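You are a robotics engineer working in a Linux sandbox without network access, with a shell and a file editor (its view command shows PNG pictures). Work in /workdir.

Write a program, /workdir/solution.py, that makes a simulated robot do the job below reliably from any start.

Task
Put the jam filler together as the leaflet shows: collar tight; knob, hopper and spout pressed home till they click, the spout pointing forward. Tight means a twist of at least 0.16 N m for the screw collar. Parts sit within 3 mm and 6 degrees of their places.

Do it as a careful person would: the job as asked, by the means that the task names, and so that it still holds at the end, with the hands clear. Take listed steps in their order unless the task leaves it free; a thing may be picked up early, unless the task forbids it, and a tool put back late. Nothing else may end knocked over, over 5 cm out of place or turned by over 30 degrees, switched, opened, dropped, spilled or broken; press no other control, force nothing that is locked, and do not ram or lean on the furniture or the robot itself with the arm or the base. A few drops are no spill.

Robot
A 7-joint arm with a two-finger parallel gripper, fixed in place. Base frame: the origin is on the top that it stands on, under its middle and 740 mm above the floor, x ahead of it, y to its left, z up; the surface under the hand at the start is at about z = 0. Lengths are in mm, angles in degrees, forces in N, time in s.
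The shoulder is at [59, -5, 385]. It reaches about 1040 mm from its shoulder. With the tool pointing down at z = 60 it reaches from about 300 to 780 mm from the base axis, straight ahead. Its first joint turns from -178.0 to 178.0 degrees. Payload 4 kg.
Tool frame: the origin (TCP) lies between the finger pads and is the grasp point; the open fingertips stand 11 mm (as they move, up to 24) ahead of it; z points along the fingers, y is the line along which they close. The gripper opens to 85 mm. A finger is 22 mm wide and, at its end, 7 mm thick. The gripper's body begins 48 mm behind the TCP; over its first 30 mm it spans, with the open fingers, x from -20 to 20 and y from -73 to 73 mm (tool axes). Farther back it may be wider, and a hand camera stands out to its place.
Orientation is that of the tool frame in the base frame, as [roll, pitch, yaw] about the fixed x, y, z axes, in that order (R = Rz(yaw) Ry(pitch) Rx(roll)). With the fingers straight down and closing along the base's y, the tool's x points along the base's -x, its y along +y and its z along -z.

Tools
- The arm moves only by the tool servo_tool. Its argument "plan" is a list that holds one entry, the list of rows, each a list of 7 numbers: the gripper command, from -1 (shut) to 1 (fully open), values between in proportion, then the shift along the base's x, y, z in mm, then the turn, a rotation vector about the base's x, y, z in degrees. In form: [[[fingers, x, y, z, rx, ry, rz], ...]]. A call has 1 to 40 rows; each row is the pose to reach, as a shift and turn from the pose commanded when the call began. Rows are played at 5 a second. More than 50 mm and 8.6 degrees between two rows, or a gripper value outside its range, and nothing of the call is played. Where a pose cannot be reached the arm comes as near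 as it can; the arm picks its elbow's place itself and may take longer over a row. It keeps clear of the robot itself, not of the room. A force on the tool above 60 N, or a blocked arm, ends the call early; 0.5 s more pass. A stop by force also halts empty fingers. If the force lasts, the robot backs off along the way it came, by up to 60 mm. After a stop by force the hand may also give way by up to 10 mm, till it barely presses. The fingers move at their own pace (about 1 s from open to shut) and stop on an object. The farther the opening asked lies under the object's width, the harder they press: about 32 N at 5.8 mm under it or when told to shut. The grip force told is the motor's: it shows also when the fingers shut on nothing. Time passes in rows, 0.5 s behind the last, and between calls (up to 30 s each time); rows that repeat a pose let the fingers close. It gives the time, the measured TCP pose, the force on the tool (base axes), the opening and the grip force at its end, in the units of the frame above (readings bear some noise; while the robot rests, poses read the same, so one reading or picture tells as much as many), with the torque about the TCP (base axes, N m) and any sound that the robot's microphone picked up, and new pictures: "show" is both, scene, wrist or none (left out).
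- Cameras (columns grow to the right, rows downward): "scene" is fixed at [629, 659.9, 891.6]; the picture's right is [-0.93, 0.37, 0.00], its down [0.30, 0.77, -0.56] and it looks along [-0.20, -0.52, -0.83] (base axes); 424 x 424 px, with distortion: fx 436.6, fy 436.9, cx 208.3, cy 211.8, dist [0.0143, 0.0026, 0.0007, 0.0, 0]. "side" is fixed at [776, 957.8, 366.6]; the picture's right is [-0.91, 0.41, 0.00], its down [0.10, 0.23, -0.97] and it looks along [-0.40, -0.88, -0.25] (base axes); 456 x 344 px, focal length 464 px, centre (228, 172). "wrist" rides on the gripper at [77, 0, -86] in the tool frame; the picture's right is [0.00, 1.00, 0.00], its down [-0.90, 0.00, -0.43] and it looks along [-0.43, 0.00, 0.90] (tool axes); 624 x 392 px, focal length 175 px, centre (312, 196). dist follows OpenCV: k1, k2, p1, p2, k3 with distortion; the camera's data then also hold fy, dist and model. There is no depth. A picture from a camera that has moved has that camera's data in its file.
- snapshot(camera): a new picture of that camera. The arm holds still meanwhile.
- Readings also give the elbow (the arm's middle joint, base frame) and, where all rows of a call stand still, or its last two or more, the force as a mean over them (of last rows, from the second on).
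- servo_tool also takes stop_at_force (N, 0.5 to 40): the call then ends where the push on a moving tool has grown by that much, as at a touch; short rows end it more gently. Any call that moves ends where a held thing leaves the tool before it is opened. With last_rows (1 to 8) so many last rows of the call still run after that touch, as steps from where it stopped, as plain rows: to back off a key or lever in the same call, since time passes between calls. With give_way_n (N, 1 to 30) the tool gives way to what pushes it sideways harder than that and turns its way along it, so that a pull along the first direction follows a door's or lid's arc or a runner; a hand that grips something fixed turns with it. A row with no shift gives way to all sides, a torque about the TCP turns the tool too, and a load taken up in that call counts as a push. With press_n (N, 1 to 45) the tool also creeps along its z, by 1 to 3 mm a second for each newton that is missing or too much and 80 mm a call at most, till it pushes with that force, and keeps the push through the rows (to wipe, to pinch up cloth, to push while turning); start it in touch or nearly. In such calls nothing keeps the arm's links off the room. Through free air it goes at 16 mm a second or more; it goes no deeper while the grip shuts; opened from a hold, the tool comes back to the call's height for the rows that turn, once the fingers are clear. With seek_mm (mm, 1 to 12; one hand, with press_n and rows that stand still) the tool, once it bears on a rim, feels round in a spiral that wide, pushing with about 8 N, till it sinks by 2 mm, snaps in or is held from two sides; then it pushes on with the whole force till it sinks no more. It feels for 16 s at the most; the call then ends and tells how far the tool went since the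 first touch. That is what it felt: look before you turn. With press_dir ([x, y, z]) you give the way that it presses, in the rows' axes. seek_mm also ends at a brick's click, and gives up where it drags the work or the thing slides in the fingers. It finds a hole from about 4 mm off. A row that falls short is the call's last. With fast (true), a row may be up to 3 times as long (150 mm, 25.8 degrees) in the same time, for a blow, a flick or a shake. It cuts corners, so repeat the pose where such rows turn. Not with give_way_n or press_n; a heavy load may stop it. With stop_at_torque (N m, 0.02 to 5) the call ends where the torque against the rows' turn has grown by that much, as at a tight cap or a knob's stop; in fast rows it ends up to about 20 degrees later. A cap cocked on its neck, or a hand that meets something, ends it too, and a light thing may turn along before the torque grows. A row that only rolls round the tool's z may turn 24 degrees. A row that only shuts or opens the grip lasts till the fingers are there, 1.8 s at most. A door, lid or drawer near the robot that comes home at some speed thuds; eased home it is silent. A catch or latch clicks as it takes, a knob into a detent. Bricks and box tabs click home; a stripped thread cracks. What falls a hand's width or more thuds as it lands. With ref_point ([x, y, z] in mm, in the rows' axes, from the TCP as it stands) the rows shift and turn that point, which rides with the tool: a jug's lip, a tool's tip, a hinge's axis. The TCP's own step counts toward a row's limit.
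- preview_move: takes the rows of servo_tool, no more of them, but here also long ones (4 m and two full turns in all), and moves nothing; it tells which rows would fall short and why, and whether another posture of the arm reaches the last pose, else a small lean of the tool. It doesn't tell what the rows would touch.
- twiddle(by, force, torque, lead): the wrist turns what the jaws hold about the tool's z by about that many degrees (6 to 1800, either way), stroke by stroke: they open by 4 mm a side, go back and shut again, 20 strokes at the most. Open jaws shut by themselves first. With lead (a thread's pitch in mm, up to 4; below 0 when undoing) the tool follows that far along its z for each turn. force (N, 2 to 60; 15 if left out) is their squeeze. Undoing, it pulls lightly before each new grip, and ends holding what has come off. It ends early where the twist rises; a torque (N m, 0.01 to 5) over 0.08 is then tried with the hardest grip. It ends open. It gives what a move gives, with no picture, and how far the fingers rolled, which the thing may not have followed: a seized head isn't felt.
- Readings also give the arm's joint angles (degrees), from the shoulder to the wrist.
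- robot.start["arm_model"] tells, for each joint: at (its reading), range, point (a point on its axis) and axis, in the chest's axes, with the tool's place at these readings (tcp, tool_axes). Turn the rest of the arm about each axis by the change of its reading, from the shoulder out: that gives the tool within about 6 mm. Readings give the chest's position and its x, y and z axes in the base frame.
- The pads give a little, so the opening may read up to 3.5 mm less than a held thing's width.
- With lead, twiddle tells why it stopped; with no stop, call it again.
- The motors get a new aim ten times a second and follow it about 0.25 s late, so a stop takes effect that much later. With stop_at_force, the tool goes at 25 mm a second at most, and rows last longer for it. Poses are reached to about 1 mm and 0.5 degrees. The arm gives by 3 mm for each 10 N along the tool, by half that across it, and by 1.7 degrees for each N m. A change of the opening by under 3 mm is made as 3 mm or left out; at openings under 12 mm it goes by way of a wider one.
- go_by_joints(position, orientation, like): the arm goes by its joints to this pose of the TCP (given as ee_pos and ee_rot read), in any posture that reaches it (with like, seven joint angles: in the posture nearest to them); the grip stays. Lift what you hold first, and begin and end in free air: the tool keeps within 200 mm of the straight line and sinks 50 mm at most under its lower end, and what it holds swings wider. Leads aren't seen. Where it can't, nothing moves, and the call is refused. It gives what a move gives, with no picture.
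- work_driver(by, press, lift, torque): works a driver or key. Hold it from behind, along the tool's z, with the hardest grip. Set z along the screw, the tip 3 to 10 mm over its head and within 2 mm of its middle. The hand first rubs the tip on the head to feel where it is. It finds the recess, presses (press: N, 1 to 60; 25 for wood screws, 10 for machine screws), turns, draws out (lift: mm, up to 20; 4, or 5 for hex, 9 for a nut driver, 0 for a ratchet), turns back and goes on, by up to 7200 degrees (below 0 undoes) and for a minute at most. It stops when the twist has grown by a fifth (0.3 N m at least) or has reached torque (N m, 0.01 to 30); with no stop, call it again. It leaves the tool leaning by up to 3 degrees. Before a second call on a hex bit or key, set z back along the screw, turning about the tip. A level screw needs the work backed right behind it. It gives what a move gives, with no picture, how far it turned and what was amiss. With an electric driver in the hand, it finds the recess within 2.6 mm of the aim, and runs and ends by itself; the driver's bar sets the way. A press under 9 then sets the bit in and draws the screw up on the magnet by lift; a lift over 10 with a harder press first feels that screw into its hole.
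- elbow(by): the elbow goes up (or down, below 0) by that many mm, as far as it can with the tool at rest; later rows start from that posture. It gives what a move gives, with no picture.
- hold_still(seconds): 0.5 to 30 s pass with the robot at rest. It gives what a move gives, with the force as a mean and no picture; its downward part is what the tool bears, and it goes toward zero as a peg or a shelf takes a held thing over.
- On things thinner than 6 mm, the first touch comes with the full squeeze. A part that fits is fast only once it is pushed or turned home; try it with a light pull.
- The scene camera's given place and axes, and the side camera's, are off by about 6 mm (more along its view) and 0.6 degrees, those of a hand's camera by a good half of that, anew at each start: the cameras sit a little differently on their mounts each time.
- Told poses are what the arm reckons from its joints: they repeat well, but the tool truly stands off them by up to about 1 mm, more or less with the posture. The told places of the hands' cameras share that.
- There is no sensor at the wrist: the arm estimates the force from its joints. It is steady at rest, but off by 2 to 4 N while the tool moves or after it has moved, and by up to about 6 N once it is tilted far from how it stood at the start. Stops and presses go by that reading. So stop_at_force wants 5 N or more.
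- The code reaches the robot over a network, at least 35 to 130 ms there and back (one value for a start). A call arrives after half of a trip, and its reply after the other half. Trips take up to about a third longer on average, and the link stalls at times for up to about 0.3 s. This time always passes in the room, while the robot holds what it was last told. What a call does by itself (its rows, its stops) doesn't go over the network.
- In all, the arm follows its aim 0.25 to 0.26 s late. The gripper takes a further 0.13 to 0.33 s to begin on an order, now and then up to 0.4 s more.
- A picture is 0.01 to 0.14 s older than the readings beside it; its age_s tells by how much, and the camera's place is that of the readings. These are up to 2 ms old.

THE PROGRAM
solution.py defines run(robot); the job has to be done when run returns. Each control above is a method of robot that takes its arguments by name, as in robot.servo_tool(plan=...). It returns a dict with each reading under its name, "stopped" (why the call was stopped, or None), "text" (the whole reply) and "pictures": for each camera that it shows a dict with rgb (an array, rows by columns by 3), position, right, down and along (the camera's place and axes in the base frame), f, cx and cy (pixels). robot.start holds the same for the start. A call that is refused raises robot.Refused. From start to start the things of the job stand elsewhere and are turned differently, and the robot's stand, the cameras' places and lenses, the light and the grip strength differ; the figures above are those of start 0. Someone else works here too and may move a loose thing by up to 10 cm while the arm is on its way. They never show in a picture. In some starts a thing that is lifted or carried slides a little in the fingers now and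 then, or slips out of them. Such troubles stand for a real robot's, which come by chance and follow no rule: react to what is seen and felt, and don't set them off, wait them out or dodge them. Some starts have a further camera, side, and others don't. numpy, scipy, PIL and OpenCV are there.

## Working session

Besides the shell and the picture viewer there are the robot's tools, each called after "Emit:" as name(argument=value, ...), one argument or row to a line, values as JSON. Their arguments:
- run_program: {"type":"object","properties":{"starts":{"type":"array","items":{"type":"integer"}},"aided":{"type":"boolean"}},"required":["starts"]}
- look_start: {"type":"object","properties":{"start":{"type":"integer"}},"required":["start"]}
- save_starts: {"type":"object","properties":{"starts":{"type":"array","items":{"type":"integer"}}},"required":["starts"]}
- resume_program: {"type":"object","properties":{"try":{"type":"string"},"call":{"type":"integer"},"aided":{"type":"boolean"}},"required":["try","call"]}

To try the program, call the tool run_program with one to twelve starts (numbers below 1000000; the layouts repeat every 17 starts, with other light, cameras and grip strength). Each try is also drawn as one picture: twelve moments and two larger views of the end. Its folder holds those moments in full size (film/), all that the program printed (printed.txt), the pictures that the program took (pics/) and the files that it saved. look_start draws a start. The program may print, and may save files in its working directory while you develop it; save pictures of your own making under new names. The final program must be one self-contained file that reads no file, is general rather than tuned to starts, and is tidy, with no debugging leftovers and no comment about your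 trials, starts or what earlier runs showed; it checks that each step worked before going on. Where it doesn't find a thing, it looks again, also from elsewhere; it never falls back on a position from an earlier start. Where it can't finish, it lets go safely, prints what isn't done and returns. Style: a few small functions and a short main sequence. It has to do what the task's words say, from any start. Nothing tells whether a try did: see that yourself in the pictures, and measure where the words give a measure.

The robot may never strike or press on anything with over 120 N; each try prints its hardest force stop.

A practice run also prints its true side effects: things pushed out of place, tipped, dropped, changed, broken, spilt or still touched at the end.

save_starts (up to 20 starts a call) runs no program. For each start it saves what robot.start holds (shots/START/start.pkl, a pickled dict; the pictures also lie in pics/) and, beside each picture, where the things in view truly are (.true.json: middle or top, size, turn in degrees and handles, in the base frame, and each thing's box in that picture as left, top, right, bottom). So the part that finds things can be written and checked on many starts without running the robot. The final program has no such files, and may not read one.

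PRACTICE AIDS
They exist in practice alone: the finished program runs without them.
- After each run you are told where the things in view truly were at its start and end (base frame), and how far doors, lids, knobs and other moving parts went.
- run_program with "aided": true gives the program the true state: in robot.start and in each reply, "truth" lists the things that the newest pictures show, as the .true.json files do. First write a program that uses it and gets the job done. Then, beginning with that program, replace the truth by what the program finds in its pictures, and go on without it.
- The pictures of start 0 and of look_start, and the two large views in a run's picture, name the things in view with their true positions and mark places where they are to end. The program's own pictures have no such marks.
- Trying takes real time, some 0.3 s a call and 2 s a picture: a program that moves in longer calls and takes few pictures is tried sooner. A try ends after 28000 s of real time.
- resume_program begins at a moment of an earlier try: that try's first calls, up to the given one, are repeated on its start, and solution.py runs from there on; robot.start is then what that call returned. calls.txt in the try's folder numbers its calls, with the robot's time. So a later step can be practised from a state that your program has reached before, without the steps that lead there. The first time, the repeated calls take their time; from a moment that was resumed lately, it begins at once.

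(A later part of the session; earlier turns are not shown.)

```bash
cd /workdir && cat src/e_arm.py src/f_plan.py
```

```text
# ---------------------------------------------------------------- the arm

class Trouble(Exception):
    """A step didn't go as it should."""


class Lost(Trouble):
    """A part slipped out of the fingers. It is told with the frame right below, where it may have landed."""

    def __init__(self, part, frame):
        super().__init__(f"the {part} left the fingers")
        self.part, self.frame = part, moved(frame, -to_world(frame, SHAPES[part].skin)[:, 2].min() * Z)


def hand_axes(heading, tilt=0):
    """Fingers down and the camera toward heading, then tilted about the line along which they close."""
    return turn(heading * Z) @ np.diag([1.0, -1, -1]) @ turn(tilt * Y)


def joints(tools):
    """For each tool pose, the stretch from the shoulder to the wrist and the angles of the elbow and the wrist's joints."""
    x, y, z = (tools[:, :3, 3] - HAND * tools[:, :3, 2] - SHOULDER).T
    stretch = np.sqrt(x * x + y * y + z * z)
    elbow = np.arccos(np.clip((stretch ** 2 - UPPER_ARM ** 2 - FOREARM ** 2) / (2 * UPPER_ARM * FOREARM), -1, 1))
    slope = np.arctan2(np.hypot(x, y), z) - np.arctan2(FOREARM * np.sin(elbow), UPPER_ARM + FOREARM * np.cos(elbow)) + elbow
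    wrist = Rotation.from_euler("ZY", np.c_[np.arctan2(y, x), slope]).inv().as_matrix() @ tools[:, :3, :3]
    return stretch, *np.degrees([elbow, np.arctan2(wrist[:, 1, 2], wrist[:, 0, 2]), np.arccos(np.clip(wrist[:, 2, 2], -1, 1)),
                                 np.arctan2(wrist[:, 2, 1], -wrist[:, 2, 0])])


def posture(tools):
    """For each tool pose, the hand's twist and about how many degrees the joints stay from their limits."""
    stretch, elbow, swivel, bend, roll = joints(tools)
    twist, straight = wrap(180 - roll - swivel), np.clip(1 - bend / 25, 0, 1)
    swivel = wrap(swivel + 180 * (abs(swivel) > 100)) * (1 - straight)
    return twist, np.min([(REACH - 3 - stretch) / 2, 142 - elbow, 112 - bend, 100 - abs(swivel), 140 - abs(twist + swivel),
                          155 - abs(twist)], 0)


def overbent(tools):
    """For each tool pose, by how much the elbow or the wrist would be bent too far."""
    _, elbow, _, bend, _ = joints(tools)
    return np.maximum(np.maximum(elbow - 143, bend - 114), 0)


def polar(tool, near=0):
    """A tool pose as radius, azimuth, height, twist and tilt, with the twist near a given one."""
    offset, lean = tool[:3, 3] - SHOULDER, np.cross(-Z, tool[:3, 2])
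    heading = bearing(turn(-unit(lean) * angle_between(-Z, tool[:3, 2])) @ tool[:3, 0])
    twist = near + wrap(heading - bearing(offset) - near)
    return np.r_[np.hypot(*offset[:2]), bearing(offset), tool[2, 3], twist, rotation_vector(hand_axes(heading).T @ tool[:3, :3])]


def from_polar(c):
    """The tool pose, drawn in and set upright as far as the arm's joints need."""
    out = turn(c[1] * Z) @ X
    tools = np.tile(pose(SHOULDER * X + c[0] * out + c[2] * Z), (41, 1, 1))
    tools[:, :3, :3] = hand_axes(c[1] + c[3]) @ turn(np.outer(np.linspace(1, 0, 41), c[4:]))
    wrists = tools[:, :3, 3] - HAND * tools[:, :3, 2] - SHOULDER
    spare = np.sqrt(np.maximum(REACH ** 2 - (wrists ** 2).sum(1) + (wrists @ out) ** 2, 0)) - wrists @ out
    tools[:, :3, 3] += np.outer(np.minimum(spare, 0), out)
    return tools[overbent(tools).argmin()]


def span(a, b):
    """The level distance between two polar poses."""
    return np.hypot(b[0] - a[0], np.radians(b[1] - a[1]) * max(a[0], b[0]))


def sweep(corners, step):
    """Tool poses along a chain of polar poses, about a step apart."""
    tools = [from_polar(corners[0])]
    for a, b in pairwise(corners):
        d = b - a
        count = int(np.ceil(max(np.hypot(span(a, b), d[2]) / step, (abs(d[1] + d[3]) + np.linalg.norm(d[4:])) / 8) - 0.01))
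        tools += [from_polar(c) for c in np.linspace(a, b, count + 1)[1:]]
    return tools


def way_across(a, b, low, top, inward):
    """Corners from above one polar pose, at a low height, to above another, at the top height, drawn inward halfway.

    The hand goes upright in between, as a tilt that circled round the forearm would wind the wrist over.
    """
    foot, crest = (b + (a - b) * min(far / (span(a, b) + 1), 1) for far in (90 + (top - low) / 1.5, 90))
    half = np.r_[max((a[0] + foot[0]) / 2 - inward, min(a[0], foot[0], 330)), (a + foot)[1:] / 2]
    short = span(a, b) < 40 and np.linalg.norm((a - b)[3:]) < 25
    corners = (a, low, True), (a, low, short), (half, low, short), (foot, low, short), (crest, top, short), (b, top, short), (b, top, True)
    return [np.r_[c[:2], height, c[3], c[4:] * tilted] for c, height, tilted in corners]


def between(a, b, step, angle):
    """Poses on the straight way from one pose to another."""
    shift, swing = b[:3, 3] - a[:3, 3], rotation_vector(b[:3, :3] @ a[:3, :3].T)
    count = int(max(np.linalg.norm(shift) / step, np.linalg.norm(swing) / angle)) + 1
    return [pose(a[:3, 3] + share * shift, turn(share * swing) @ a[:3, :3]) for share in np.linspace(0, 1, count + 1)[1:]]


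class Arm:
    """The robot's arm, with the last readings, its camera's correction and what it holds."""

    def __init__(self, robot):
        self.robot, self.opening, self.fix = robot, 85, np.zeros(6)
        self.held, self.hold, self.taken_with, self.clicked = None, None, None, False
        self.note(robot.start)

    def note(self, reply):
        self.reply, self.gap, self.twist = reply, reply["finger_gap"], sum(reply["joint angles"][4::2])
        self.tool = pose(reply["ee_pos"], Rotation.from_euler("xyz", reply["ee_rot"], degrees=True).as_matrix())
        self.clicked |= any(line.startswith("heard") and ("snap" in line or "click" in line) for line in reply["text"].split("\n"))
        return reply

    def follow(self, tools, **options):
        """Plays tool poses as rows. Returns why they were stopped, if they were."""
        start, fingers = self.tool, self.opening / 42.5 - 1
        tools = [tool for a, b in pairwise([start, *tools]) for tool in between(a, b, 45, 8.2)]
        for first in range(0, len(tools), 40):
            rows = [[fingers, *(t[:3, 3] - start[:3, 3]), *rotation_vector(t[:3, :3] @ start[:3, :3].T)] for t in tools[first:first + 40]]
            self.note(self.robot.servo_tool(plan=[np.round(rows, 3).tolist()], **options))
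            if self.held and (self.gap < 2.5 or "left the tool" in (self.reply["stopped"] or "")):
                lost, self.held = self.held, None
                raise Lost(lost, self.tool @ self.hold)
            if self.reply["stopped"]:
                return self.reply["stopped"]
            start = tools[first:first + 40][-1]

    def line(self, goal, step=15, **options):
        return self.follow(between(self.tool, goal, step, 6) + [goal], **options)

    def settle(self, goal):
        """Works off what the joints' friction leaves of a move."""
        for _ in range(3):
            if np.abs(goal - self.tool)[:3, 3].max() > 0.25 or np.abs(goal - self.tool)[:3, :3].max() > 0.004:
                self.line(goal)

    def grip(self, opening):
        self.opening = float(np.clip(opening, 0, 85))
        self.follow([self.tool] * 2)

    def look(self):
        return View(self.robot.snapshot(camera="wrist")["pictures"]["wrist"], self.tool, self.gap, self.fix)

    def points(self):
        """Points on the hand and on what it holds, in the tool frame."""
        load = [to_world(self.hold, SHAPES[self.held].skin)] if self.held else []
        return np.concatenate(finger_links(self.gap) + [HAND_BODY] + load)

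    def clear_way(self, a, b, choices, scene):
        """The first of some choices (low, top, inward) that gives a clear way across; else the clearest."""
        rooms = []
        for choice in choices:
            tools = np.array(sweep(way_across(a, b, *choice), 30))
            points = batch(tools, self.points())
            rooms.append(min(scene.clearance(points, [self.held]).min(), points[..., 2].min() - 15, 25 - overbent(tools).max()))
            if rooms[-1] == 25:
                break
        if max(rooms) < 3:
            raise Trouble("there is no clear way")
        return choices[np.argmax(rooms)]

    def travel(self, goal, scene):
        """Goes to a pose by the lowest clear way. A load is carried gently and stays low till it is near."""
        a, b = polar(self.tool, self.twist), polar(goal)
        tops = np.arange(max(a[2], b[2]), max(a[2], b[2], 400) + 21, 20)
        low, top, inward = self.clear_way(a, b, [(top, top, inward) for inward in (0, 120, 300) for top in tops], scene)
        if self.held:
            low, top, inward = self.clear_way(a, b, [(low, top, inward) for low in [*np.arange(a[2], top, 20), top]], scene)
        way = sweep([a, *way_across(a, b, low, top, inward), b], 24 if self.held else 40)
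        if stopped := self.follow(way[1:] + way[-1:] * 2):
            reached = np.linalg.norm((np.array(way) - self.tool)[:, :3, 3], axis=1).argmin()
            self.follow(way[:reached][:-4:-1])
        if stopped or np.linalg.norm((self.tool - way[-1])[:3, 3]) > 8:
            raise Trouble(f"the arm didn't get there ({stopped or 'blocked or out of reach'})")


# ---------------------------------------------------------------- choosing poses

Grasp = namedtuple("Grasp", "tool width cost")  # the tool's pose is in the part's frame
Plan = namedtuple("Plan", "cost grasp goal")

# Where a part is pinched, the best first: the height on its axis, its width there, how far the fingertips
# reach past that point, and how far beside the pads' middle it lies. The hopper's 5 mm are its wall.
PINCHES = {
    "spring": [(30, 22.7, 7, 0), (28, 22.7, 2, 0), (18, 22.7, 6, 0)],
    "plunger": [(72, 10, 11, 0), (48, 10, 5, 0), (48, 10, 4, 6), (6, 25.6, 6, 0), (45, 10, 0, 0)],
    "collar": [(11, 48.8, 7, 0), (11, 48.8, 3, 0), (8.5, 48.8, 4, 6), (9, 48.8, 0, 0)],
    "knob": [(20, 38, 6, 0), (20, 38, 2, 0), (20, 38, 4, 6), (5, 20, 4, 6)],
    "ball": [(9, 18, 6.5, 0), (9, 18, 4, 0), (9, 18, 4, 5)],
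    "hopper": [(88, 5, 10, 0), (95, 5, 3, 7), (3, 31.5, 7, 0)],
    "lid": [(29, 23.7, 12, 0), (29, 23.7, 7, 0), (29, 23.7, 2, 0)],
}
OPEN_BY, RELEASE_BY = 14, 8


def pinches(point, closing, width, depth, cost, aside=0, count=24):
    """Grasps from all round that close along one line on a point."""
    approaches = turn(np.outer(np.arange(count) * 360 / count, closing)) @ (Z if abs(closing[2]) < 0.5 else X)
    return [Grasp(pose(point, np.c_[np.cross(y, z), y, z]) @ pose((x, 0, depth - fingertip(width))), width, cost)
            for z in approaches for y in (closing, -closing) for x in {aside, -aside}]


def spout_grasps():
    """Grasps on the hexagon, ranked by how much of it the pads cover, and others that serve only to move the spout."""
    for spin, height, depth in product(np.add.outer((0, 60, 120), (-6, 0, 6, 30)).flat, (20, 22, 25), (0, 1.5, 3, 4.5, 6)):
        closing, askew = turn(spin * Z) @ Y, abs((spin + 30) % 60 - 30)
        width = round(23 * np.cos(np.radians(askew)))
        halves = np.array([[side * out * np.cross(closing, Z) + z * Z for out in (0, 2, 4, 6) for z in range(18, 33)] for side in (-1, 1)])
        for grasp in pinches(height * Z, closing, width, depth, 0, count=48):
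            x, _, z = to_local(grasp.tool, halves).T
            covered = ((abs(x) < 11) & (z < fingertip(width))).mean(0).min()
            if covered > 0.38:
                yield grasp._replace(cost=12 * (1 - covered) + askew % 30 / 15)
    for depth in (5, 3.5, 2):
        yield from pinches(np.array([0, -4, 29]), Z, 58, depth + 2, 8 - depth / 2)
        for radius in (24, 36):
            yield from pinches(np.array([0, -radius, 54]), Z, 8, depth, 9 - depth / 2)
        for spin, height in product(range(0, 180, 15), (0, 3)):
            yield from pinches(height * Z, turn(spin * Z) @ Y, 14, depth + 1, 6 - depth / 2 - height / 3)


@cache
def grasps(name):
    """The ways to hold a part."""
    if name == "spout":
        return list(spout_grasps())
    return [grasp for rank, (height, width, depth, aside) in enumerate(PINCHES[name])
            for closing in turn(np.outer(np.arange(0, 180, 15), Z)) @ Y for offset in ((-43, 43) if width == 5 else (0,))
            for grasp in pinches(height * Z + offset * closing, closing, width, depth, 0.5 * rank, aside)]


def strain(scene, tools, width, opening, name):
    """How awkward each tool pose is for a grip of a width that opens so far; infinite where it can't be had."""
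    cost, slack = np.full(len(tools), np.inf), posture(tools)[1]
    fingers = np.concatenate(finger_links(opening) + finger_links(width)[::5])
    possible = (slack > 0) & (tools[:, 2, 2] < -0.55) & ((tools[:, 2, :3] @ fingers.T).min(1) + tools[:, 2, 3] > 0.5)
    if possible.any():
        near = scene.clearance(batch(tools[possible], fingers), [name], 20).min(1) - 1
        far = scene.clearance(batch(tools[possible], HAND_BODY), [name]).min(1) - 3
        cost[possible] = (15 / (slack[possible] + 3) + 4 * np.hypot(*tools[possible, :2, 2].T)
                          + 6 / np.maximum(near, 1e-6) + 30 / np.maximum(far, 1e-6))
    return np.where(cost < 60, cost, np.inf)


def picks(scene, name, frame):
    """The grasps by which a part can be taken where it lies, each with its cost, the easiest first."""
    found = []
    for width in {grasp.width for grasp in grasps(name)}:
        some = [grasp for grasp in grasps(name) if grasp.width == width]
        costs = strain(scene, frame @ np.array([grasp.tool for grasp in some]), width, width + OPEN_BY, name)
        hand = np.concatenate(finger_links(width + OPEN_BY) + finger_links(width + 7)[::5] + [HAND_BODY])
        found += [(cost + grasp.cost, grasp) for cost, grasp in zip(costs, some)
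                  if cost < np.inf and SHAPES[name].clearance(frame, to_world(frame @ grasp.tool, hand), 2).min() > 1.5]
    return sorted(found, key=lambda item: item[0])


def best_plan(scene, name, frame, goals, goal_costs, tilt=56):
    """The easiest grasp that takes a part from a frame to one of the goal frames with at most that tilt, or None."""
    plans, tried = [], set()
    for cost, grasp in picks(scene, name, frame):
        kind = tuple(grasp.tool[2].round(2)) if SHAPES[name].round else len(tried)
        if kind not in tried and len(tried) < 100 and (goals[:, 2, :3] @ grasp.tool[:3, 2]).min() < -np.cos(np.radians(tilt)):
            tried.add(kind)
            costs = cost + goal_costs + strain(scene, goals @ grasp.tool, grasp.width, grasp.width + RELEASE_BY, name)
            plans.append(Plan(costs.min(), grasp, goals[costs.argmin()]))
    return min((plan for plan in plans if plan.cost < np.inf), key=lambda plan: plan.cost, default=None)


def viewpoint(scene, arm, point, slant, earlier):
    """A tool pose from which the hand camera has a clear sight of a point, at a slant and unlike the earlier views."""
    azimuth, tools, costs = bearing(point - SHOULDER), [], []
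    sights = turn([[0, 0, 0], [0, -22, 0], [45, -12, 0], [-45, -12, 0]]) @ Z
    for distance, lean, tilt, twist, aside in product((200, 250, 320), (-20, 0, 18, 36), (0, 18), range(-120, 121, 30), sights):
        axes = turn(turn(azimuth * Z) @ Y * -lean) @ hand_axes(azimuth + twist, tilt)
        sight = axes @ aside
        tools.append(pose(point - distance * sight - axes @ CAMERA, axes))
        apart = min([angle_between(sight, point - view.eye) for view in earlier] + [45])
        costs.append(distance / 50 + (abs(angle_between(sight, -Z) - slant) - apart) / 6 + abs(twist - arm.twist) / 100)
    tools = np.array(tools)
    rays = np.linspace(point, batch(tools, CAMERA[None])[:, 0], 16, axis=1)[:, 3:]
    blocked = np.maximum(25 - scene.clearance(rays).min(1), 0)
    hands = batch(tools, np.r_[np.concatenate(finger_links(arm.gap))[::4], HAND_BODY])
    room = np.minimum(scene.clearance(hands).min(1), hands[..., 2].min(1) - 15)
    costs = costs + strain(scene, tools, arm.gap, arm.gap, None) + blocked / 6 + np.where(room < 25, np.inf, 0)
    if costs.min() == np.inf:
        raise Trouble("there is no room to look from")
    return tools[costs.argmin()]
```

```bash
cd /workdir && sed -n 1,320p src/g_job.py
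```

```text
# ---------------------------------------------------------------- looking

# The least evidence for a thing, in the order in which they are searched for.
ENOUGH = {"base": 0.15, "holder": 0.08, "hopper": 0.2, "lid": 0.22, "collar": 0.18, "knob": 0.22, "ball": 0.15, "plunger": 0.15,
          "spout": 0.05, "spring": 0.05}


def likely_middles(picture):
    """Places on the top round which the fixed camera sees most red and blue, the best first."""
    view, steps = View(picture), np.arange(-900, 901, 6)
    grid = np.stack(np.meshgrid(steps, steps, [10]), -1)[:, :, 0] + SHOULDER * X
    radius = np.linalg.norm((grid - SHOULDER)[..., :2], axis=2)
    weight = cv2.GaussianBlur(view.sample(view.paint("red") + view.paint("blue"), grid) * (radius < 900), (0, 0), 20)
    while True:
        middle = grid.reshape(-1, 3)[(weight * (radius > 250)).argmax()]
        weight[np.linalg.norm(grid - middle, axis=2) < 250] = 0
        yield middle


def overview(arm, scene, middle, spread):
    """Pictures from high up, from a ring round a place."""
    ring = [(-1, -0.8, -110), (0, -1.2, -75), (0.9, -0.6, -35), (0.1, 0, 0), (0.9, 0.6, 35), (0, 1.2, 75), (-1, 0.8, 110)]
    views = []
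    for out, aside, twist in ring[::-1] if arm.twist > 0 else ring:
        axes = hand_axes(bearing(middle - SHOULDER) + twist)
        place = middle + turn(bearing(middle - SHOULDER) * Z) @ [out * spread, aside * spread, 0] - axes @ CAMERA
        tool = from_polar(np.clip(polar(pose(place, axes), twist), [280, -180, 310, -140, 0, 0, 0], [670, 180, 310, 140, 0, 0, 0]))
        if scene.clearance(to_world(tool, arm.points())).min() > 20:
            arm.travel(tool, scene)
            views.append(arm.look())
    if len(views) < 2:
        raise Trouble("there is no room to look from")
    return views


def take_stock(scene, views, middle, names, fallen):
    """Searches the views for things and notes those that show."""
    for name in names:
        frame, evidence = search(name, views, scene, middle, 520 if fallen or name == "base" else 370, fallen)
        note("survey", name, frame, evidence)
        if evidence > ENOUGH[name]:
            scene.frames[name] = frame


def map_obstacles(arm, scene, views, middle):
    """Corrects the hand camera's place by the views, and takes from them what the hand has to keep clear of."""
    pairs = feature_matches(views)
    arm.fix = arm.fix + calibrate(pairs)
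    for view in views:
        view.correct(arm.fix)
    points, miss, sine = triangulate(pairs)
    scene.others = STAND + find_leaflet(points[(abs(miss) < 1) & (sine > 0.12)])
    scene.clutter = cKDTree(find_clutter(views, middle))


def survey(arm, scene, name):
    """Finds the base, the parts and what else stands about."""
    arm.grip(85)
    for middle in islice(likely_middles(arm.robot.start["pictures"]["scene"]), 4):
        views = overview(arm, scene, middle, 150)
        map_obstacles(arm, scene, views, middle)
        take_stock(scene, views, middle, [name], False)
        if name in scene.frames:
            scene.views, middle = views, heart_of(scene, name)
            scene.clutter = cKDTree(find_clutter(views, middle))
            take_stock(scene, views, middle, [other for other in ENOUGH if other != name], False)
            close = look_at(arm, scene, to_world(scene.frames[name], [0, -70, 20]), (0, 35, 35, 35))
            map_obstacles(arm, scene, views + close, middle)
            return refit_base(arm, scene, close)
    raise Trouble("the filler's base wasn't found")


def look_at(arm, scene, point, slants):
    views = []
    for slant in slants:
        arm.travel(viewpoint(scene, arm, point, slant, views), scene)
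        views.append(arm.look())
    return views


def heart_of(scene, name):
    return to_world(scene.frames[name], SHAPES[name].heart)


def fit_anyhow(scene, name, frame, views):
    """Fits a part that may lean on something."""
    shape = SHAPES[name]
    frame, evidence = fit(shape, frame, views, 1.5 * freedom_of(shape, frame, False), scene.things([name]), 0.002)
    return frame, evidence * likeness(shape, frame, views, scene)


def look_closely(arm, scene, name):
    """Looks for a part where it was last seen, then round about. Tells whether it is about where it was."""
    place = heart_of(scene, name)
    views = look_at(arm, scene, place, (0, 40, 40) if name == "spout" else (0, 40))
    frame, evidence = search(name, views, scene, place, 60 if name == "spout" else 20, True)
    note("close", name, frame, evidence)
    if evidence < ENOUGH[name] + 0.06:
        frame, evidence = max((frame, evidence), search(name, views, scene, place, 180, True), key=itemgetter(1))
        note("wider", name, frame, evidence)
    leaning, better = max((fit_anyhow(scene, name, start, views) for start in (frame, scene.frames[name])), key=itemgetter(1))
    unlike = angle_between(leaning[:3, 2], frame[:3, 2]) > 10 or np.linalg.norm((leaning - frame)[:3, 3]) > 6
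    if better > 1.3 * evidence and (unlike or evidence < ENOUGH[name]):
        frame, evidence = leaning, better
        note("wider", name, frame, evidence, text="anyhow")
    if evidence < ENOUGH[name]:
        del scene.frames[name]
        return False
    scene.frames[name] = frame
    return np.linalg.norm(heart_of(scene, name) - place) < 25


def locate(arm, scene, name):
    """Finds a loose part from close by, looking over the whole place again where it isn't near."""
    for x, y, spread in ((0, -60, 150), (0, -120, 220), (280, -100, 150), (-280, -100, 150), (0, -300, 150), (0, -60, 80)):
        if name not in scene.frames:
            middle = to_world(scene.frames["base"], (x, y, 0))
            take_stock(scene, overview(arm, scene, middle, spread), middle, [name], True)
        if any(name in scene.frames and look_closely(arm, scene, name) for _ in range(3)):
            return
    raise Trouble(f"the {name} wasn't found")


def covers_of(arm, scene, name):
    """What may hide a thing from the camera."""
    return scene.things([name, arm.held]) + ([(SHAPES[arm.held], arm.tool @ arm.hold)] if arm.held else [])


def refit_base(arm, scene, views):
    """Takes the base's place, and with it that of the parts on it, from new views. Returns the change."""
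    shape, old, covers = SHAPES["base"], scene.frames["base"], covers_of(arm, scene, "base")
    if sum(in_sight(shape, old, view, covers) for view in views) < 0.18:
        return np.eye(4)
    frame, evidence = refit(shape, old, views, steps_of([X, Y, 0.7 * Z], [0.3 * Z]), steps_of([4 * X, 4 * Y], [2 * Z]), covers)
    note("refit", "base", frame, evidence, text=f"sight {sum(in_sight(shape, old, view, covers) for view in views):.2f}")
    if evidence < 0.2:
        frame, evidence = max((frame, evidence), search("base", views, scene, old[:3, 3], 150), key=itemgetter(1))
        note("wider", "base", frame, evidence)
    if evidence < ENOUGH["base"]:
        raise Trouble("the base isn't in sight")
    change = frame @ np.linalg.inv(old)
    for name in ["base", *scene.fitted]:
        scene.frames[name] = change @ scene.frames[name]
    return change


def refit_rod(arm, scene, views):
    """Takes the place of the plunger, which has some play in the barrel, from new views."""
    scene.frames["plunger"], evidence = fit(SHAPES["plunger"], scene.frames["plunger"], views, steps_of([0.7 * X, 0.7 * Y]),
                                            covers_of(arm, scene, "plunger"), 0.01)
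    note("refit", "plunger", scene.frames["plunger"], evidence)


def refit_held(arm, view):
    """Takes from a view how the held part sits. One view tells no depth, so a slide is taken to have gone down."""
    x, y, z = arm.tool[:3, :3].T
    shape, frame = SHAPES[arm.held], arm.tool @ arm.hold
    axis, rolls = frame[:3, 2], arm.held == "spout"
    if rolls and arm.gap < 21.3:
        frame, evidence = fit_on_flats(frame, view)
    else:
        frame, evidence = refit(shape, frame, [view], steps_of([0.7 * x, 0.4 * y, 0.4 * z], [3 * axis if rolls else 0.5 * y]),
                                steps_of([0.5 * x, 0.4 * y, 4 * np.cross(y, np.cross(y, Z))], [6 * axis if rolls else 1.5 * y]))
    note("held", arm.held, frame, evidence, arm.tool @ arm.hold, text=arm.gap)
    arm.hold = np.linalg.inv(arm.tool) @ frame


def fit_on_flats(frame, view):
    """Fits the held spout whose hexagon has rolled onto its flats, either way round."""
    closing, axis = view.tool[:3, 1], frame[:3, 2]
    out, askew = np.cross(closing, axis), bearing(closing @ frame[:3, :3]) % 60
    starts = [moved(frame @ pose(axes=turn(roll * Z)), shift * out) for roll in (askew, askew - 60) if abs(roll) < 45 for shift in (-3, 0, 3)]
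    steps = steps_of([1.5 * out, 0.4 * closing, 1.5 * axis], [2 * axis, 2 * closing])
    return max((fit(SHAPES["spout"], start, [view], steps, stiffness=0.005) for start in starts), key=itemgetter(1))


# ---------------------------------------------------------------- handling

# In the base's frame, whose front faces -y: a part's x, the heights of its foot where it meets its seat,
# where it may be let go and where it ends, and the step in which it is tried round about when it bears on the rim.
Seat = namedtuple("Seat", "x mouth free end step")
SEATS = {"spring": Seat(24, 105, 91, 45, 2.5), "plunger": Seat(24, 105, 81, 81, 2), "collar": Seat(24, 152, 99, 93.5, 1.5),
         "knob": Seat(24, 165, 153, 153, 1.5), "spout": Seat(72, 60, 51, 44, 1.5), "ball": Seat(-56, 66, 62, 26, 3),
         "hopper": Seat(-56, 60, 45, 45, 1.8), "lid": Seat(-56, 145, 138, 138, 2.2)}
ON_ROD = ("collar", "knob")
SUNK = ("spring", "ball")  # these show only from above
THREAD = 12  # how much higher the collar may rest while it is loose

# The tries in steps toward the camera, where a picture tells least, and across. Each round begins with a new look.
LATTICE = sorted(((i + j % 2 / 2, 0.87 * j) for i in range(-4, 5) for j in range(-2, 3)), key=lambda p: np.hypot(p[0] / 2.3, p[1]))
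PROBES = LATTICE[:9], LATTICE[:1] + LATTICE[9:23]


def seat_frame(scene, name, height, spin=0):
    return scene.frames["base"] @ pose((SEATS[name].x, 0, height), turn(spin * Z))


def spin_of(scene, frame):
    """How far a part is turned from the base, by the way round that keeps the spout's nozzle off the barrel."""
    return wrap(bearing(frame[:3, 0]) - bearing(scene.frames["base"][:3, 0]) - 90) + 90


def seats(scene, name):
    """The frames in which a part may be let go in its seat, and their costs. The spout's nozzle has to stay off the barrel."""
    spins = np.arange(-15, 181, 15) if name == "spout" else np.arange(0, 360, 15)
    return (np.array([seat_frame(scene, name, SEATS[name].free, spin) for spin in spins]),
            (name == "spout") * ((spins != 0) * 3 + abs(spins) / 60))


def seat_plan(scene, name, frame):
    """How to take a part from a frame to its seat when its turn has come, or None. The hopper needs an upright hand."""
    earlier = set(list(SEATS)[:list(SEATS).index(name)]) - scene.fitted
    later = scene.changed({**scene.frames, **{part: seat_frame(scene, part, SEATS[part].end) for part in earlier}})
    return best_plan(later, name, frame, *seats(scene, name), 20 if name == "hopper" else 56)


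def pick(arm, scene, name, grasp):
    """Takes a part, after a last look from right above it, and lifts it clear."""
    shape, frame, heart = SHAPES[name], scene.frames[name], heart_of(scene, name)
    tool = frame @ grasp.tool
    lowest = to_world(tool, np.concatenate(finger_links(grasp.width)))[:, 2].min()
    above = (to_world(frame, shape.skin)[:, 2].max() - lowest + 18) * Z
    arm.grip(grasp.width + OPEN_BY)
    arm.travel(moved(tool, above), scene)
    view = arm.look()
    seen, evidence = fit(shape, frame, [view], freedom_of(shape, frame, True) / 2, covers_of(arm, scene, name))
    note("hover", name, seen, evidence, frame)
    if evidence < 0.1 or np.linalg.norm(np.cross(to_world(seen, shape.heart) - heart, unit(heart - view.eye))) > 4.5:
        raise Trouble(f"the {name} isn't where it was")
    if arm.line(moved(tool, 8 * Z), stop_at_force=10) or arm.line(tool, 4, stop_at_force=10):
        raise Trouble(f"the fingers met something on the way to the {name}")
    arm.settle(tool)
    arm.grip(0)
    if abs(arm.gap - grasp.width) > 4:
        raise Trouble(f"the fingers closed to {arm.gap} mm on the {name}")
    hold = np.linalg.inv(arm.tool) @ frame
    arm.held, arm.hold, arm.taken_with = name, moved(hold, Y * (np.linalg.inv(grasp.tool)[1, 3] - hold[1, 3])), tool
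    arm.clicked = False
    if arm.line(moved(arm.tool, 12 * Z), 4, stop_at_force=12):
        let_go(arm, scene)
        raise Trouble(f"the {name} is stuck")
    arm.line(moved(arm.tool, 20 * Z), 10)


def let_go(arm, scene):
    """Opens the fingers a little and draws them back clear of the part."""
    name, arm.held = arm.held, None
    scene.frames[name] = arm.tool @ arm.hold
    arm.grip(arm.gap + RELEASE_BY)
    fingers, shares = to_world(arm.tool, np.concatenate(finger_links(arm.gap))), np.linspace(0.1, 1, 10)[:, None, None]
    paths = fingers - shares * 40 * arm.tool[:3, 2], fingers + shares * 40 * Z
    back, up = (min(1, *(shape.distance(to_local(frame, path)).min() for shape, frame in scene.things())) for path in paths)
    arm.line(moved(arm.tool, -40 * arm.tool[:3, 2] if back >= up else 40 * Z), 10)


def seat_tool(arm, scene, name):
    """The easiest tool pose for letting go of the part in its seat, the way that it sits in the fingers."""
    frames, costs = seats(scene, name)
    tools = frames @ np.linalg.inv(arm.hold)
    costs = (costs + np.minimum(strain(scene, tools, arm.gap, arm.gap + RELEASE_BY, name), 60) + 100 * (posture(tools)[1] < 0)
             + np.linalg.norm(rotation_vector(tools[:, :3, :3] @ arm.tool[:3, :3].T), axis=1) / 60)
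    return tools[costs.argmin()]


def aim(arm, scene, name):
    """Brings the held part right over its seat. Returns the tool's pose for letting it go."""
    depth = SEATS[name].mouth - SEATS[name].free
    arm.travel(moved(seat_tool(arm, scene, name), (depth + 55) * Z), scene)
    for height in (14, 3):
        view = arm.look()
        refit_held(arm, view)
        refit_base(arm, scene, [view])
        tool = seat_tool(arm, scene, name)
        if name in ON_ROD:
            refit_rod(arm, scene, [view])
            tool = moved(tool, (to_world(scene.frames["plunger"], 84 * Z) - to_world(tool @ arm.hold, 0 * Z)) * [1, 1, 0])
        above = moved(tool, (depth + height) * Z)
        near = np.linalg.norm((tool - arm.tool)[:2, 3]) < 10 and np.abs(tool - arm.tool)[:3, :3].max() < 0.35
        arm.line(above) if near else arm.travel(above, scene)
    return tool


def lower(arm, name, tool):
    """Lowers the held part into its seat, or lifts it again if it bears on the rim. Tells whether it went in."""
    seat = SEATS[name]
    depth, last = seat.mouth - seat.free, max(seat.end - seat.free, -4) - 1.5
    arm.settle(moved(tool, (depth + 3) * Z))
    heights = [*np.arange(depth + 1, max(depth - 9, last), -2), *np.arange(depth - 11, last, -4), last, last]
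    arm.follow([moved(tool, height * Z) for height in heights], stop_at_force=7)
    note("lower", name, arm.tool @ arm.hold, arm.tool[2, 3] - tool[2, 3], text=f"{bool(arm.reply['stopped'])} {(arm.tool - tool)[:2, 3].round(1)} {arm.reply['ft_force']}")
    if arm.tool[2, 3] - tool[2, 3] <= min(7, depth / 2):
        return True
    arm.line(moved(arm.tool, (tool[2, 3] + depth + 4 - arm.tool[2, 3]) * Z))
    return False


def insert(arm, scene, name):
    """Gets the held part into its seat."""
    for probes in PROBES:
        tool = aim(arm, scene, name)
        aside = unit(np.array([np.cross(tool[:3, 1], -Z), tool[:3, 1] * [1, 1, 0]])) * SEATS[name].step
        if any(lower(arm, name, moved(tool, probe @ aside)) for probe in np.array(probes)):
            return
    raise Trouble(f"the {name} doesn't go in")


def seen_seated(arm, scene, name, slants):
    """Looks whether a part sits in its seat, and notes how."""
    shape, seat, sunk = SHAPES[name], SEATS[name], name in SUNK
    scene.frames[name] = seat_frame(scene, name, seat.end)
    views = look_at(arm, scene, to_world(scene.frames[name], shape.skin[:, 2].max() * Z), slants)
    refit_base(arm, scene, views)
    frames = np.array([seat_frame(scene, name, seat.end + rise, spin) for rise in range(THREAD + 1 if name == "collar" else 1)
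                       for spin in range(0, 360, 360 if shape.round else 3)])
    expected = frames[rough_match(shape, frames, views, 1).argmax()]
    steps = steps_of([X, Y, Z / 2 if sunk else 3 * Z], [] if shape.round else [2 * X, 2 * Y, 3 * Z])
    frame, evidence = fit(shape, expected, views, steps, covers_of(arm, scene, name), 0.005)
    coloured = shape.colour == "steel" or paint_match(shape, frame[None], views)[0] > 0.3
```

```bash
cd /workdir && sed -n 321,640p src/g_job.py; cat dev/hook.py
```

```text
    note("seated", name, frame, evidence, expected, text=f"paint {paint_match(shape, frame[None], views)[0]:.2f}")
    scene.frames[name] = frame
    return coloured and evidence > 0.13 and (sunk or np.linalg.norm((frame - expected)[:3, 3]) < 3)


def check_seat(arm, scene, name):
    """Makes sure that a part sits in its seat, by a second look where the first doesn't show it."""
    scene.fitted.add(name)
    if not any(seen_seated(arm, scene, name, slants) for slants in ([(0,), (0, 0)] if name in SUNK else [(55, 0), (30, 55, 55)])):
        scene.fitted.remove(name)
        raise Trouble(f"the {name} doesn't sit in its place")


def free_spot(scene, name):
    """A bare, roomy place on the top, within easy reach and near the base."""
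    steps = np.arange(-350, 351, 10)
    grid = np.stack(np.meshgrid(steps, steps, [0]), -1)[:, :, 0] + scene.frames["base"][:3, 3]
    room = np.minimum(cv2.distanceTransform(np.pad(scene.bare(grid), 1).astype(np.uint8), cv2.DIST_L2, 3)[1:-1, 1:-1] * 10 - 30,
                      scene.clearance(grid + 12 * Z, [name], 120))
    reach = np.linalg.norm((grid - SHOULDER)[..., :2], axis=2)
    return grid.reshape(-1, 3)[(room - np.maximum(abs(reach - 480) - 100, 0) / 2).argmax()]


def lay_down(arm, scene, tool):
    """Sets the held part down on the top."""
    arm.travel(moved(tool, 30 * Z), scene)
    arm.line(moved(tool, -1 * Z), 3, stop_at_force=7)
    let_go(arm, scene)


def put_by(arm, scene):
    """Sets the held part down on a free spot, the way up that it was taken."""
    spot, heart = free_spot(scene, arm.held), to_world(arm.hold, SHAPES[arm.held].heart)
    tools = np.array([pose(spot - axes @ heart, axes) for axes in turn(np.outer(np.arange(0, 360, 15), Z)) @ arm.taken_with[:3, :3]])
    tools[:, 2, 3] += 1 - batch(tools, arm.points())[..., 2].min(1)
    costs = np.minimum(strain(scene, tools, arm.gap, arm.gap + RELEASE_BY, arm.held), 60) + 100 * (posture(tools)[1] < 0)
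    lay_down(arm, scene, moved(tools[costs.argmin()], -2 * Z))


def aside_plan(scene, name):
    """How to lay a part down anew so that it can be taken to its seat, or None. The spout may be let go just above the top."""
    shape, spot, goals, costs = SHAPES[name], free_spot(scene, name), [], []
    ways = list(product(range(0, 360, 15), [0]) if shape.round else product((-12, 0, 12), range(0, 21, 4)))
    for frame in [moved(frame, spot) for way in rests(name, True) for frame in way[::2] if abs(frame[2, 1]) < 0.5]:
        onward = seat_plan(scene, name, frame)
        for spin, rise in ways if onward else ():
            goal = moved(frame @ pose(axes=turn(spin * Z)), rise * Z)
            if to_world(goal, shape.skin)[:, 2].min() > -1.5:
                goals.append(goal)
                costs.append(onward.cost + rise / 2 + (not shape.round) * abs(spin) / 6)
    return best_plan(scene, name, scene.frames[name], np.array(goals), np.array(costs)) if goals else None


def set_aside(arm, scene, name, plan):
    if not plan:
        raise Trouble(f"the {name} can't be grasped where it lies")
    note("aside", name, plan.goal, plan.cost, text=f"width {plan.grasp.width} rank {plan.grasp.cost} z {to_world(plan.goal, SHAPES[name].skin)[:, 2].min():.1f}")
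    pick(arm, scene, name, plan.grasp)
    lay_down(arm, scene, plan.goal @ np.linalg.inv(arm.hold))


def push_clear(arm, scene, name):
    """Pushes a part toward more room, from the side and with shut fingers."""
    shape, frame, heart = SHAPES[name], scene.frames[name], heart_of(scene, name)
    ways, fingers = ring(Z, 24), np.concatenate(finger_links(0))
    paths = to_world(frame, shape.skin) + np.outer(np.arange(10, 51, 10), ways).reshape(-1, len(ways), 1, 3)
    gains = (np.minimum(scene.clearance(paths + 2 * Z, [name], 3).min((0, 2)), 0) + 20 * scene.bare(paths[-1]).mean(1)
             + scene.clearance(heart + 50 * ways[:, None] + np.outer((15, 100), Z), [name], 100).mean(1) / 2)
    options = list(product(range(len(ways)), (20, 30, 45, 60), (-6, 0), range(0, 360, 30), (-15, 0, 15)))
    starts = np.array([pose(heart - back * ways[i] + rise * Z, hand_axes(heading, tilt)) @ pose(-fingertip(0) * Z)
                       for i, back, rise, heading, tilt in options])
    strokes = np.array([(back + 35) * ways[i] for i, back, *_ in options])
    costs = np.array([back / 10 - gains[i] for i, back, *_ in options])
    costs[shape.clearance(frame, batch(starts, fingers).reshape(-1, 3), 4).reshape(len(starts), -1).min(1) < 4] = np.inf
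    for share in np.linspace(0, 1, 6):
        tools = starts[costs < np.inf]
        tools[:, :3, 3] += share * strokes[costs < np.inf]
        costs[costs < np.inf] += strain(scene, tools, 0, 0, name) / 6
    if costs.min() == np.inf:
        raise Trouble(f"the {name} can't be got at where it lies")
    start, stroke = starts[costs.argmin()], strokes[costs.argmin()]
    note("push", name, start, costs.min(), text=f"{stroke.round()} {options[costs.argmin()]}")
    arm.grip(0)
    arm.travel(moved(start, (shape.size + 10) * Z), scene)
    if not arm.line(start, 6, stop_at_force=8):
        arm.line(moved(start, stroke), 4, stop_at_force=8)
        scene.frames[name] = moved(frame, 45 * unit(stroke))
        arm.line(moved(arm.tool, -4 * unit(stroke)))
    arm.line(moved(arm.tool, (shape.size + 10) * Z))
    arm.grip(50)


def part_in_the_way(scene, name):
    """The loose part without which there would be most ways to grasp another, or None."""
    def ways_without(other):
        emptier = scene.changed({key: frame for key, frame in scene.frames.items() if key != other})
        return len(picks(emptier, name, scene.frames[name]))

    return max([None, *(set(SEATS) & set(scene.frames) - scene.fitted - {name})], key=ways_without)


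def make_ready(arm, scene, name):
    """Finds a part and the plan to take it to its seat, laying it down anew or making room for the hand where needed."""
    for _ in range(5):
        locate(arm, scene, name)
        direct = seat_plan(scene, name, scene.frames[name])
        detour = None if direct and direct.cost < 25 else aside_plan(scene, name)
        if direct and (not detour or direct.cost < detour.cost + 5):
            return direct
        if detour and (detour.cost < 45 or name != "spout"):
            set_aside(arm, scene, name, detour)
        elif other := part_in_the_way(scene, name):
            locate(arm, scene, other)
            set_aside(arm, scene, other, aside_plan(scene, other))
        else:
            push_clear(arm, scene, name)
    raise Trouble(f"the {name} doesn't come to lie so that it can be put in")


def back_off(arm, scene):
    """Sets down what is held and takes the open hand up."""
    if arm.held:
        arm.line(moved(arm.tool, 30 * Z))
        put_by(arm, scene)
    arm.grip(arm.gap + RELEASE_BY)
    arm.line(arm.tool @ pose(-np.clip(230 - arm.tool[2, 3], 10, 70) * Z))


def upright_hand(scene, name, point, width, opening, headings, tilts=(0,)):
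    """The easiest tool pose with the fingers down and their tips at a point."""
    axes = [hand_axes(bearing(scene.frames["base"][:3, 0]) + heading, tilt) for heading in headings for tilt in tilts]
    tools = np.array([pose(point - fingertip(width) * a[:, 2], a) for a in axes])
    costs = strain(scene, tools, width, opening, name) + abs(posture(tools)[0]) / 100
    if costs.min() == np.inf:
        raise Trouble(f"the {name} can't be reached")
    return tools[costs.argmin()]


def approach(arm, scene, tool, opening, height):
    """Comes down to a pose at the filler after a last look at the base. Returns that pose, corrected."""
    arm.grip(opening)
    arm.travel(moved(tool, height * Z), scene)
    corrected = refit_base(arm, scene, [arm.look()]) @ tool
    if np.linalg.norm((corrected - tool)[:3, 3]) > 4:
        raise Trouble("the base has moved")
    if arm.line(corrected, 6, stop_at_force=10):
        raise Trouble("the fingers met something on their way down")
    arm.settle(corrected)
    return corrected


# ---------------------------------------------------------------- the steps

def lay_out(arm, scene, name):
    """Lays a part down anew while the barrel is still bare, if it couldn't be taken to its seat the way that it lies."""
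    locate(arm, scene, name)
    if not seat_plan(scene, name, scene.frames[name]) and (plan := aside_plan(scene, name)) and plan.cost < 35:
        set_aside(arm, scene, name, plan)


def put(arm, scene, name):
    """Puts a loose part into its seat. One that slips out right above its seat may have fallen into it."""
    try:
        plan = make_ready(arm, scene, name)
        note("plan", name, plan.goal, plan.cost, text=f"tilt {angle_between((plan.goal @ plan.grasp.tool)[:3, 2], -Z):.0f} width {plan.grasp.width} rank {plan.grasp.cost}")
        pick(arm, scene, name, plan.grasp)
        insert(arm, scene, name)
        let_go(arm, scene)
    except Lost as loss:
        if np.linalg.norm((loss.frame - seat_frame(scene, name, 0))[:2, 3]) > 25:
            raise
        back_off(arm, scene)
    check_seat(arm, scene, name)


def screw(arm, scene, name, way):
    """Turns the collar down (way 1) till the twist stops it twice running, or back up (way -1). Tells whether it stopped."""
    tool = upright_hand(scene, name, seat_frame(scene, name, SEATS[name].end + 10)[:3, 3], 49, 63, range(0, 360, 15))
    tool, stops = approach(arm, scene, tool, 63, 70), 0
    for _ in range(8 if way > 0 else 1):
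        reply = arm.note(arm.robot.twiddle(by=600 * way, force=30, torque=0.3 if way > 0 else 0.6, lead=3 * way))
        note("twiddle", name, arm.tool, arm.tool[2, 3], text=reply["text"][reply["text"].find("fingers rolled"):])
        stops = stops + 1 if "twist" in (reply["stopped"] or "") else 0
        arm.grip(63)
        if stops == 2:
            break
        arm.line(tool)
    arm.line(moved(arm.tool, 75 * Z))
    return stops == 2


def tighten(arm, scene, name):
    """Screws the collar tight. Undoes it if it binds before it is down."""
    stopped = screw(arm, scene, name, 1)
    check_seat(arm, scene, name)
    down = to_local(seat_frame(scene, name, SEATS[name].end), scene.frames[name][:3, 3])[2] < 3
    if not down:
        screw(arm, scene, name, -1)
    if not (stopped and down):
        raise Trouble("the collar isn't tight")


def turn_nozzle(arm, scene, name, spin, goal):
    """Takes the loose spout by its nozzle and turns it toward a goal. Returns the spin to which one grip reached."""
    spins = np.linspace(spin, goal, int(abs(spin - goal) / 5) + 2)
    arc = np.array([seat_frame(scene, name, SEATS[name].end, s) for s in spins])
    options = [grasp for radius, cost in ((32, 0), (45, 0), (56, 5))
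               for grasp in pinches(np.array([0, -radius, 52]), X, 8, 6, cost) if grasp.tool[2, 2] < -0.8]
    costs = np.array([strain(scene, arc @ grasp.tool, 8, 22, name) + grasp.cost for grasp in options])
    reached = (np.cumsum(costs, 1) < np.inf).sum(1)
    best = min(range(len(options)), key=lambda i: (-reached[i], costs[i, :reached[i]].sum()))
    if reached[best] < 2:
        raise Trouble("the spout's nozzle can't be reached")
    note("turn", name, arc[0], spin, text=f"{reached[best]} of {len(arc)}")
    tools = arc[:reached[best]] @ options[best].tool
    tools = approach(arm, scene, tools[0], 22, 30) @ np.linalg.inv(tools[0]) @ tools
    arm.grip(0)
    arm.follow([*tools, tools[-1]])
    arm.settle(tools[-1])
    arm.grip(22)
    arm.line(arm.tool @ pose(-30 * Z), 10)
    return spins[reached[best] - 1]


def point_forward(arm, scene, name):
    """Turns the spout till it is seen to point forward, allowing for how far it was left off the last aim."""
    bias = 0
    for tolerance in (2.5, 2.5, 3, 3.5, 4):
        spin = spin_of(scene, scene.frames[name])
        if abs(spin) < tolerance or arm.clicked:
            return
        aimed = turn_nozzle(arm, scene, name, spin - bias, -bias)
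        check_seat(arm, scene, name)
        bias = np.clip(spin_of(scene, scene.frames[name]) - aimed, -5, 5)
    raise Trouble("the spout doesn't point forward")


# The forces with which a part is pressed, and how far it is rocked in the base's x and y meanwhile.
PUSHES = [(24, 0, 0), (26, 0, 0), (30, 0, 0), (30, 0, 1.5), (30, 1.5, 0), (30, -1.5, 0), (32, 0, -1)]


def press_home(arm, scene, name):
    """Presses the knob on its top, the spout on its bend or the hopper on its floor with shut fingers till it clicks."""
    if not arm.clicked:
        spot, height = {"knob": ((0, 0, 28), 20), "spout": ((0, -5, 58), 20), "hopper": ((0, 0, 42.5), 75)}[name]
        tool = upright_hand(scene, name, to_world(seat_frame(scene, name, SEATS[name].end), spot), 0, 0,
                            range(0, 360, 180 if name == "spout" else 15), (0, -5, 5))
        tool = approach(arm, scene, moved(tool, 8 * Z), 0, height)
        arm.line(moved(tool, -12 * Z), 2, stop_at_force=7)
        sag = 3 * (name == "spout")  # the loose spout leans toward its nozzle
        for force, x, y in PUSHES:
            if not arm.clicked:
                shift = (tool[:3, 3] + scene.frames["base"][:3, :3] @ [x, y + sag, 0] - arm.tool[:3, 3]) * [1, 1, 0]
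                arm.follow([moved(arm.tool, share * shift) for share in np.linspace(0, 1, 7)], press_n=force, press_dir=[0, 0, -1])
                note("push", name, arm.tool, force, text=f"{arm.clicked} {arm.reply['ft_force']} {((arm.tool - tool)[:3, 3] @ scene.frames['base'][:3, :3]).round(1)}")
        arm.line(moved(tool, height * Z))
    check_seat(arm, scene, name)
    if not arm.clicked:
        raise Trouble(f"the {name} didn't click")


FINISHING = {"collar": [tighten], "knob": [press_home], "spout": [point_forward, press_home], "hopper": [press_home]}
TRIES = 10


def install(arm, scene, name):
    if name not in scene.fitted:
        put(arm, scene, name)
    for finish in FINISHING.get(name, []):
        finish(arm, scene, name)


def persist(step, arm, scene, name):
    """Does a step, backing off and trying again after trouble. Tells whether it worked."""
    for attempt in range(TRIES):
        try:
            if attempt:
                back_off(arm, scene)
            step(arm, scene, name)
            return True
        except (Trouble, arm.robot.Refused) as trouble:
            print(f"{name}: {trouble}")
            if isinstance(trouble, Lost):
                scene.frames[trouble.part] = trouble.frame
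    return False


def give_up(arm, scene, steps):
    """Lets go safely and tells what is left."""
    for _ in range(3):
        with suppress(Trouble, arm.robot.Refused):
            back_off(arm, scene)
            break
    print("Not done:", ", ".join(f"{step.__name__} {name}" for step, name in steps))


STEPS = [(survey, "base"), (lay_out, "spout")] + [(install, name) for name in SEATS]


def run(robot):
    arm, scene = Arm(robot), Scene()
    for index, (step, name) in enumerate(STEPS):
        if not persist(step, arm, scene, name):
            give_up(arm, scene, STEPS[index:])
            return
    print("The jam filler is put together.")


# ======================= development hooks (not part of the final file)
import pickle as _pk, time as _time, traceback as _tb
_SHORT={'jam filler base':'base','spring':'spring','plunger':'plunger','valve ball':'ball','hopper lid':'lid','screw collar':'collar','red plunger knob':'knob','spout':'spout','jam hopper':'hopper','parts holder':'holder'}
_S=dict(truth={},log=[],calls=0,t0=_time.time(),arm=None,scene=None,looks=0)
def note(kind,name,frame,value,before=None,text=''):
    sk=SHAPES[name].skin; w=to_world(frame,sk); c=to_world(frame,(sk.min(0)+sk.max(0))/2); t=_S['truth'].get(name); e=''
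    if t is not None and kind in('survey','close','wider','refit','held','hover','seated'):
        e=f"err {(c-t['centre']).round(1)} tilt {angle_between(frame[:3,2],Z):.0f}/{t['tilt']}"+(f" yaw {wrap(bearing(frame[:3,0])-t['yaw']):.1f}" if name in('base','spout') else '')
    elif kind in('survey','close','wider','refit','held','hover','seated'): e=f"at {c.round(1)} tilt {angle_between(frame[:3,2],Z):.0f}"
    if before is not None: e+=f" d {(c-to_world(before,(sk.min(0)+sk.max(0))/2)).round(1)}"
    print(f"{_S['calls']:3d} {_time.time()-_S['t0']:3.0f}s {kind} {name} {value:.2f} {e} {text}".replace('\n',' | '),flush=True)
    a,sc=_S['arm'],_S['scene']
    _S['log'].append(('note',dict(kind=kind,name=name,frame=frame,value=value,before=before,call=_S['calls'],frames=dict(sc.frames),fitted=list(sc.fitted),held=a.held,hold=a.hold,fix=a.fix,truth=dict(_S['truth']))))
class _Robot:
    def __init__(s,r): s.r=r; s.start=r.start; s.Refused=r.Refused
    def __getattr__(s,k):
        def f(**kw):
            r=getattr(s.r,k)(**kw); _S['calls']+=1
            for t in r.get('truth') or []:
                if t['name'] in _SHORT: _S['truth'][_SHORT[t['name']]]=t
            a=_S['arm']
            if k=='snapshot': _S['log'].append(('look',dict(picture=r['pictures'][kw['camera']],tool=a.tool,gap=a.gap,call=_S['calls'],truth=dict(_S['truth']))))
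            else:
                _S['log'].append(('move',dict(call=_S['calls'],reply={x:y for x,y in r.items() if x not in('truth','pictures')},kw={x:y for x,y in kw.items() if x!='plan'},truth=dict(_S['truth']))))
                h=[l for l in r['text'].split('\n') if l.startswith('heard')]
                if h or (r['stopped'] and 'as was asked' not in r['stopped'] and k!='twiddle'): print(f"{_S['calls']:3d}      *",h,r['stopped'],r['ee_pos'],r['finger_gap'],flush=True)
            return r
        return f
_Arm,_Scene,_run,_persist=Arm,Scene,run,persist
class Arm(_Arm):
    def __init__(s,r): _S['arm']=s; super().__init__(r)
class Scene(_Scene):
    def __init__(s): _S['scene']=s; super().__init__()
_aim=aim; _rng=np.random.default_rng(); _once=set()
def aim(arm,scene,name):
    if name in DROP and ('drop',name) not in _once:
        _once.add(('drop',name)); goal=moved(seat_tool(arm,scene,name),(SEATS[name].mouth-SEATS[name].free+55)*Z); u=_rng.uniform(.1,.6)
        a,b=polar(arm.tool,arm.twist),polar(goal); c=a+(b-a)*u; c[2]=max(b[2],a[2])
        arm.travel(from_polar(c),scene); arm.held=None; arm.grip(arm.gap+12); arm.note(arm.robot.hold_still(seconds=2)); print('DROPPED',name,'from',(arm.tool@arm.hold)[:3,3].round())
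        raise Lost(name,arm.tool@arm.hold)
    tool=_aim(arm,scene,name)
    if OFFSET and name not in _once:
        _once.add(name); d=turn(_rng.uniform(0,360)*Z)@X*OFFSET; print('   0 offset',d.round(1)); return moved(tool,d)
    return tool
def _state():
    a,sc=_S['arm'],_S['scene']
    return dict(call=_S['calls'],fix=a.fix,opening=a.opening,clicked=a.clicked,frames=dict(sc.frames),fitted=list(sc.fitted),others=[(s.blocks,f) for s,f in sc.others[3:]],clutter=sc.clutter.data,truth=dict(_S['truth']))
def persist(step,arm,scene,name):
    print(f"--- {_S['calls']} {step.__name__} {name}",flush=True)
    if step is install: _S['log'].append(('state',dict(step=(step.__name__,name),**_state())))
    ok=_persist(step,arm,scene,name)
    if not ok and DROP: print('FAILED',name); give_up(arm,scene,[]); return True
    return ok
def _restore(arm,scene,log,st):
    arm.fix,arm.opening,arm.clicked=st['fix'],st['opening'],st['clicked']; scene.frames,scene.fitted=dict(st['frames']),set(st['fitted'])
    scene.others=STAND+[(Shape('grey',(0,0,0),blocks=b),f) for b,f in st['others']]; scene.clutter=cKDTree(st['clutter']); _S['calls']=st['call']; _S['truth']=dict(st['truth'])
    scene.views=[View(d['picture'],d['tool'],d['gap'],arm.fix) for k,d in log if k=='look'][:7]
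def run(robot):
    global TRIES
    TRIES=min(TRIES,DEV_TRIES)
    if RESUME:
        log=_pk.load(open(f'/workdir/runs/{RESUME[0]}/log.pkl','rb')); st=[d for k,d in log if k=='state' and d['call']==RESUME[1]][0]
        _S['log']=[e for e in log if e[1]['call']<=RESUME[1] and not (e[0]=='state' and e[1]['call']==RESUME[1])]
        del STEPS[:[n for s,n in STEPS].index(st['step'][1])]
        STEPS.insert(0,(lambda arm,scene,name:_restore(arm,scene,log,st),'base'))
    if UNTIL: STEPS[:]=[(s,n) for s,n in STEPS if n=='base' or n in UNTIL]
    import sys,io
    out=sys.stdout; sys.stdout=f=open('trace.txt','w')
    try: _run(_Robot(robot))
    except Exception: print(_tb.format_exc())
    finally:
        _pk.dump(_S['log'],open('log.pkl','wb')); f.close(); sys.stdout=out
        print(''.join(l[:150].rstrip()+'\n' for l in open('trace.txt') if not l.strip()[:1].isdigit() and not l.startswith('---'))[-500:])
```

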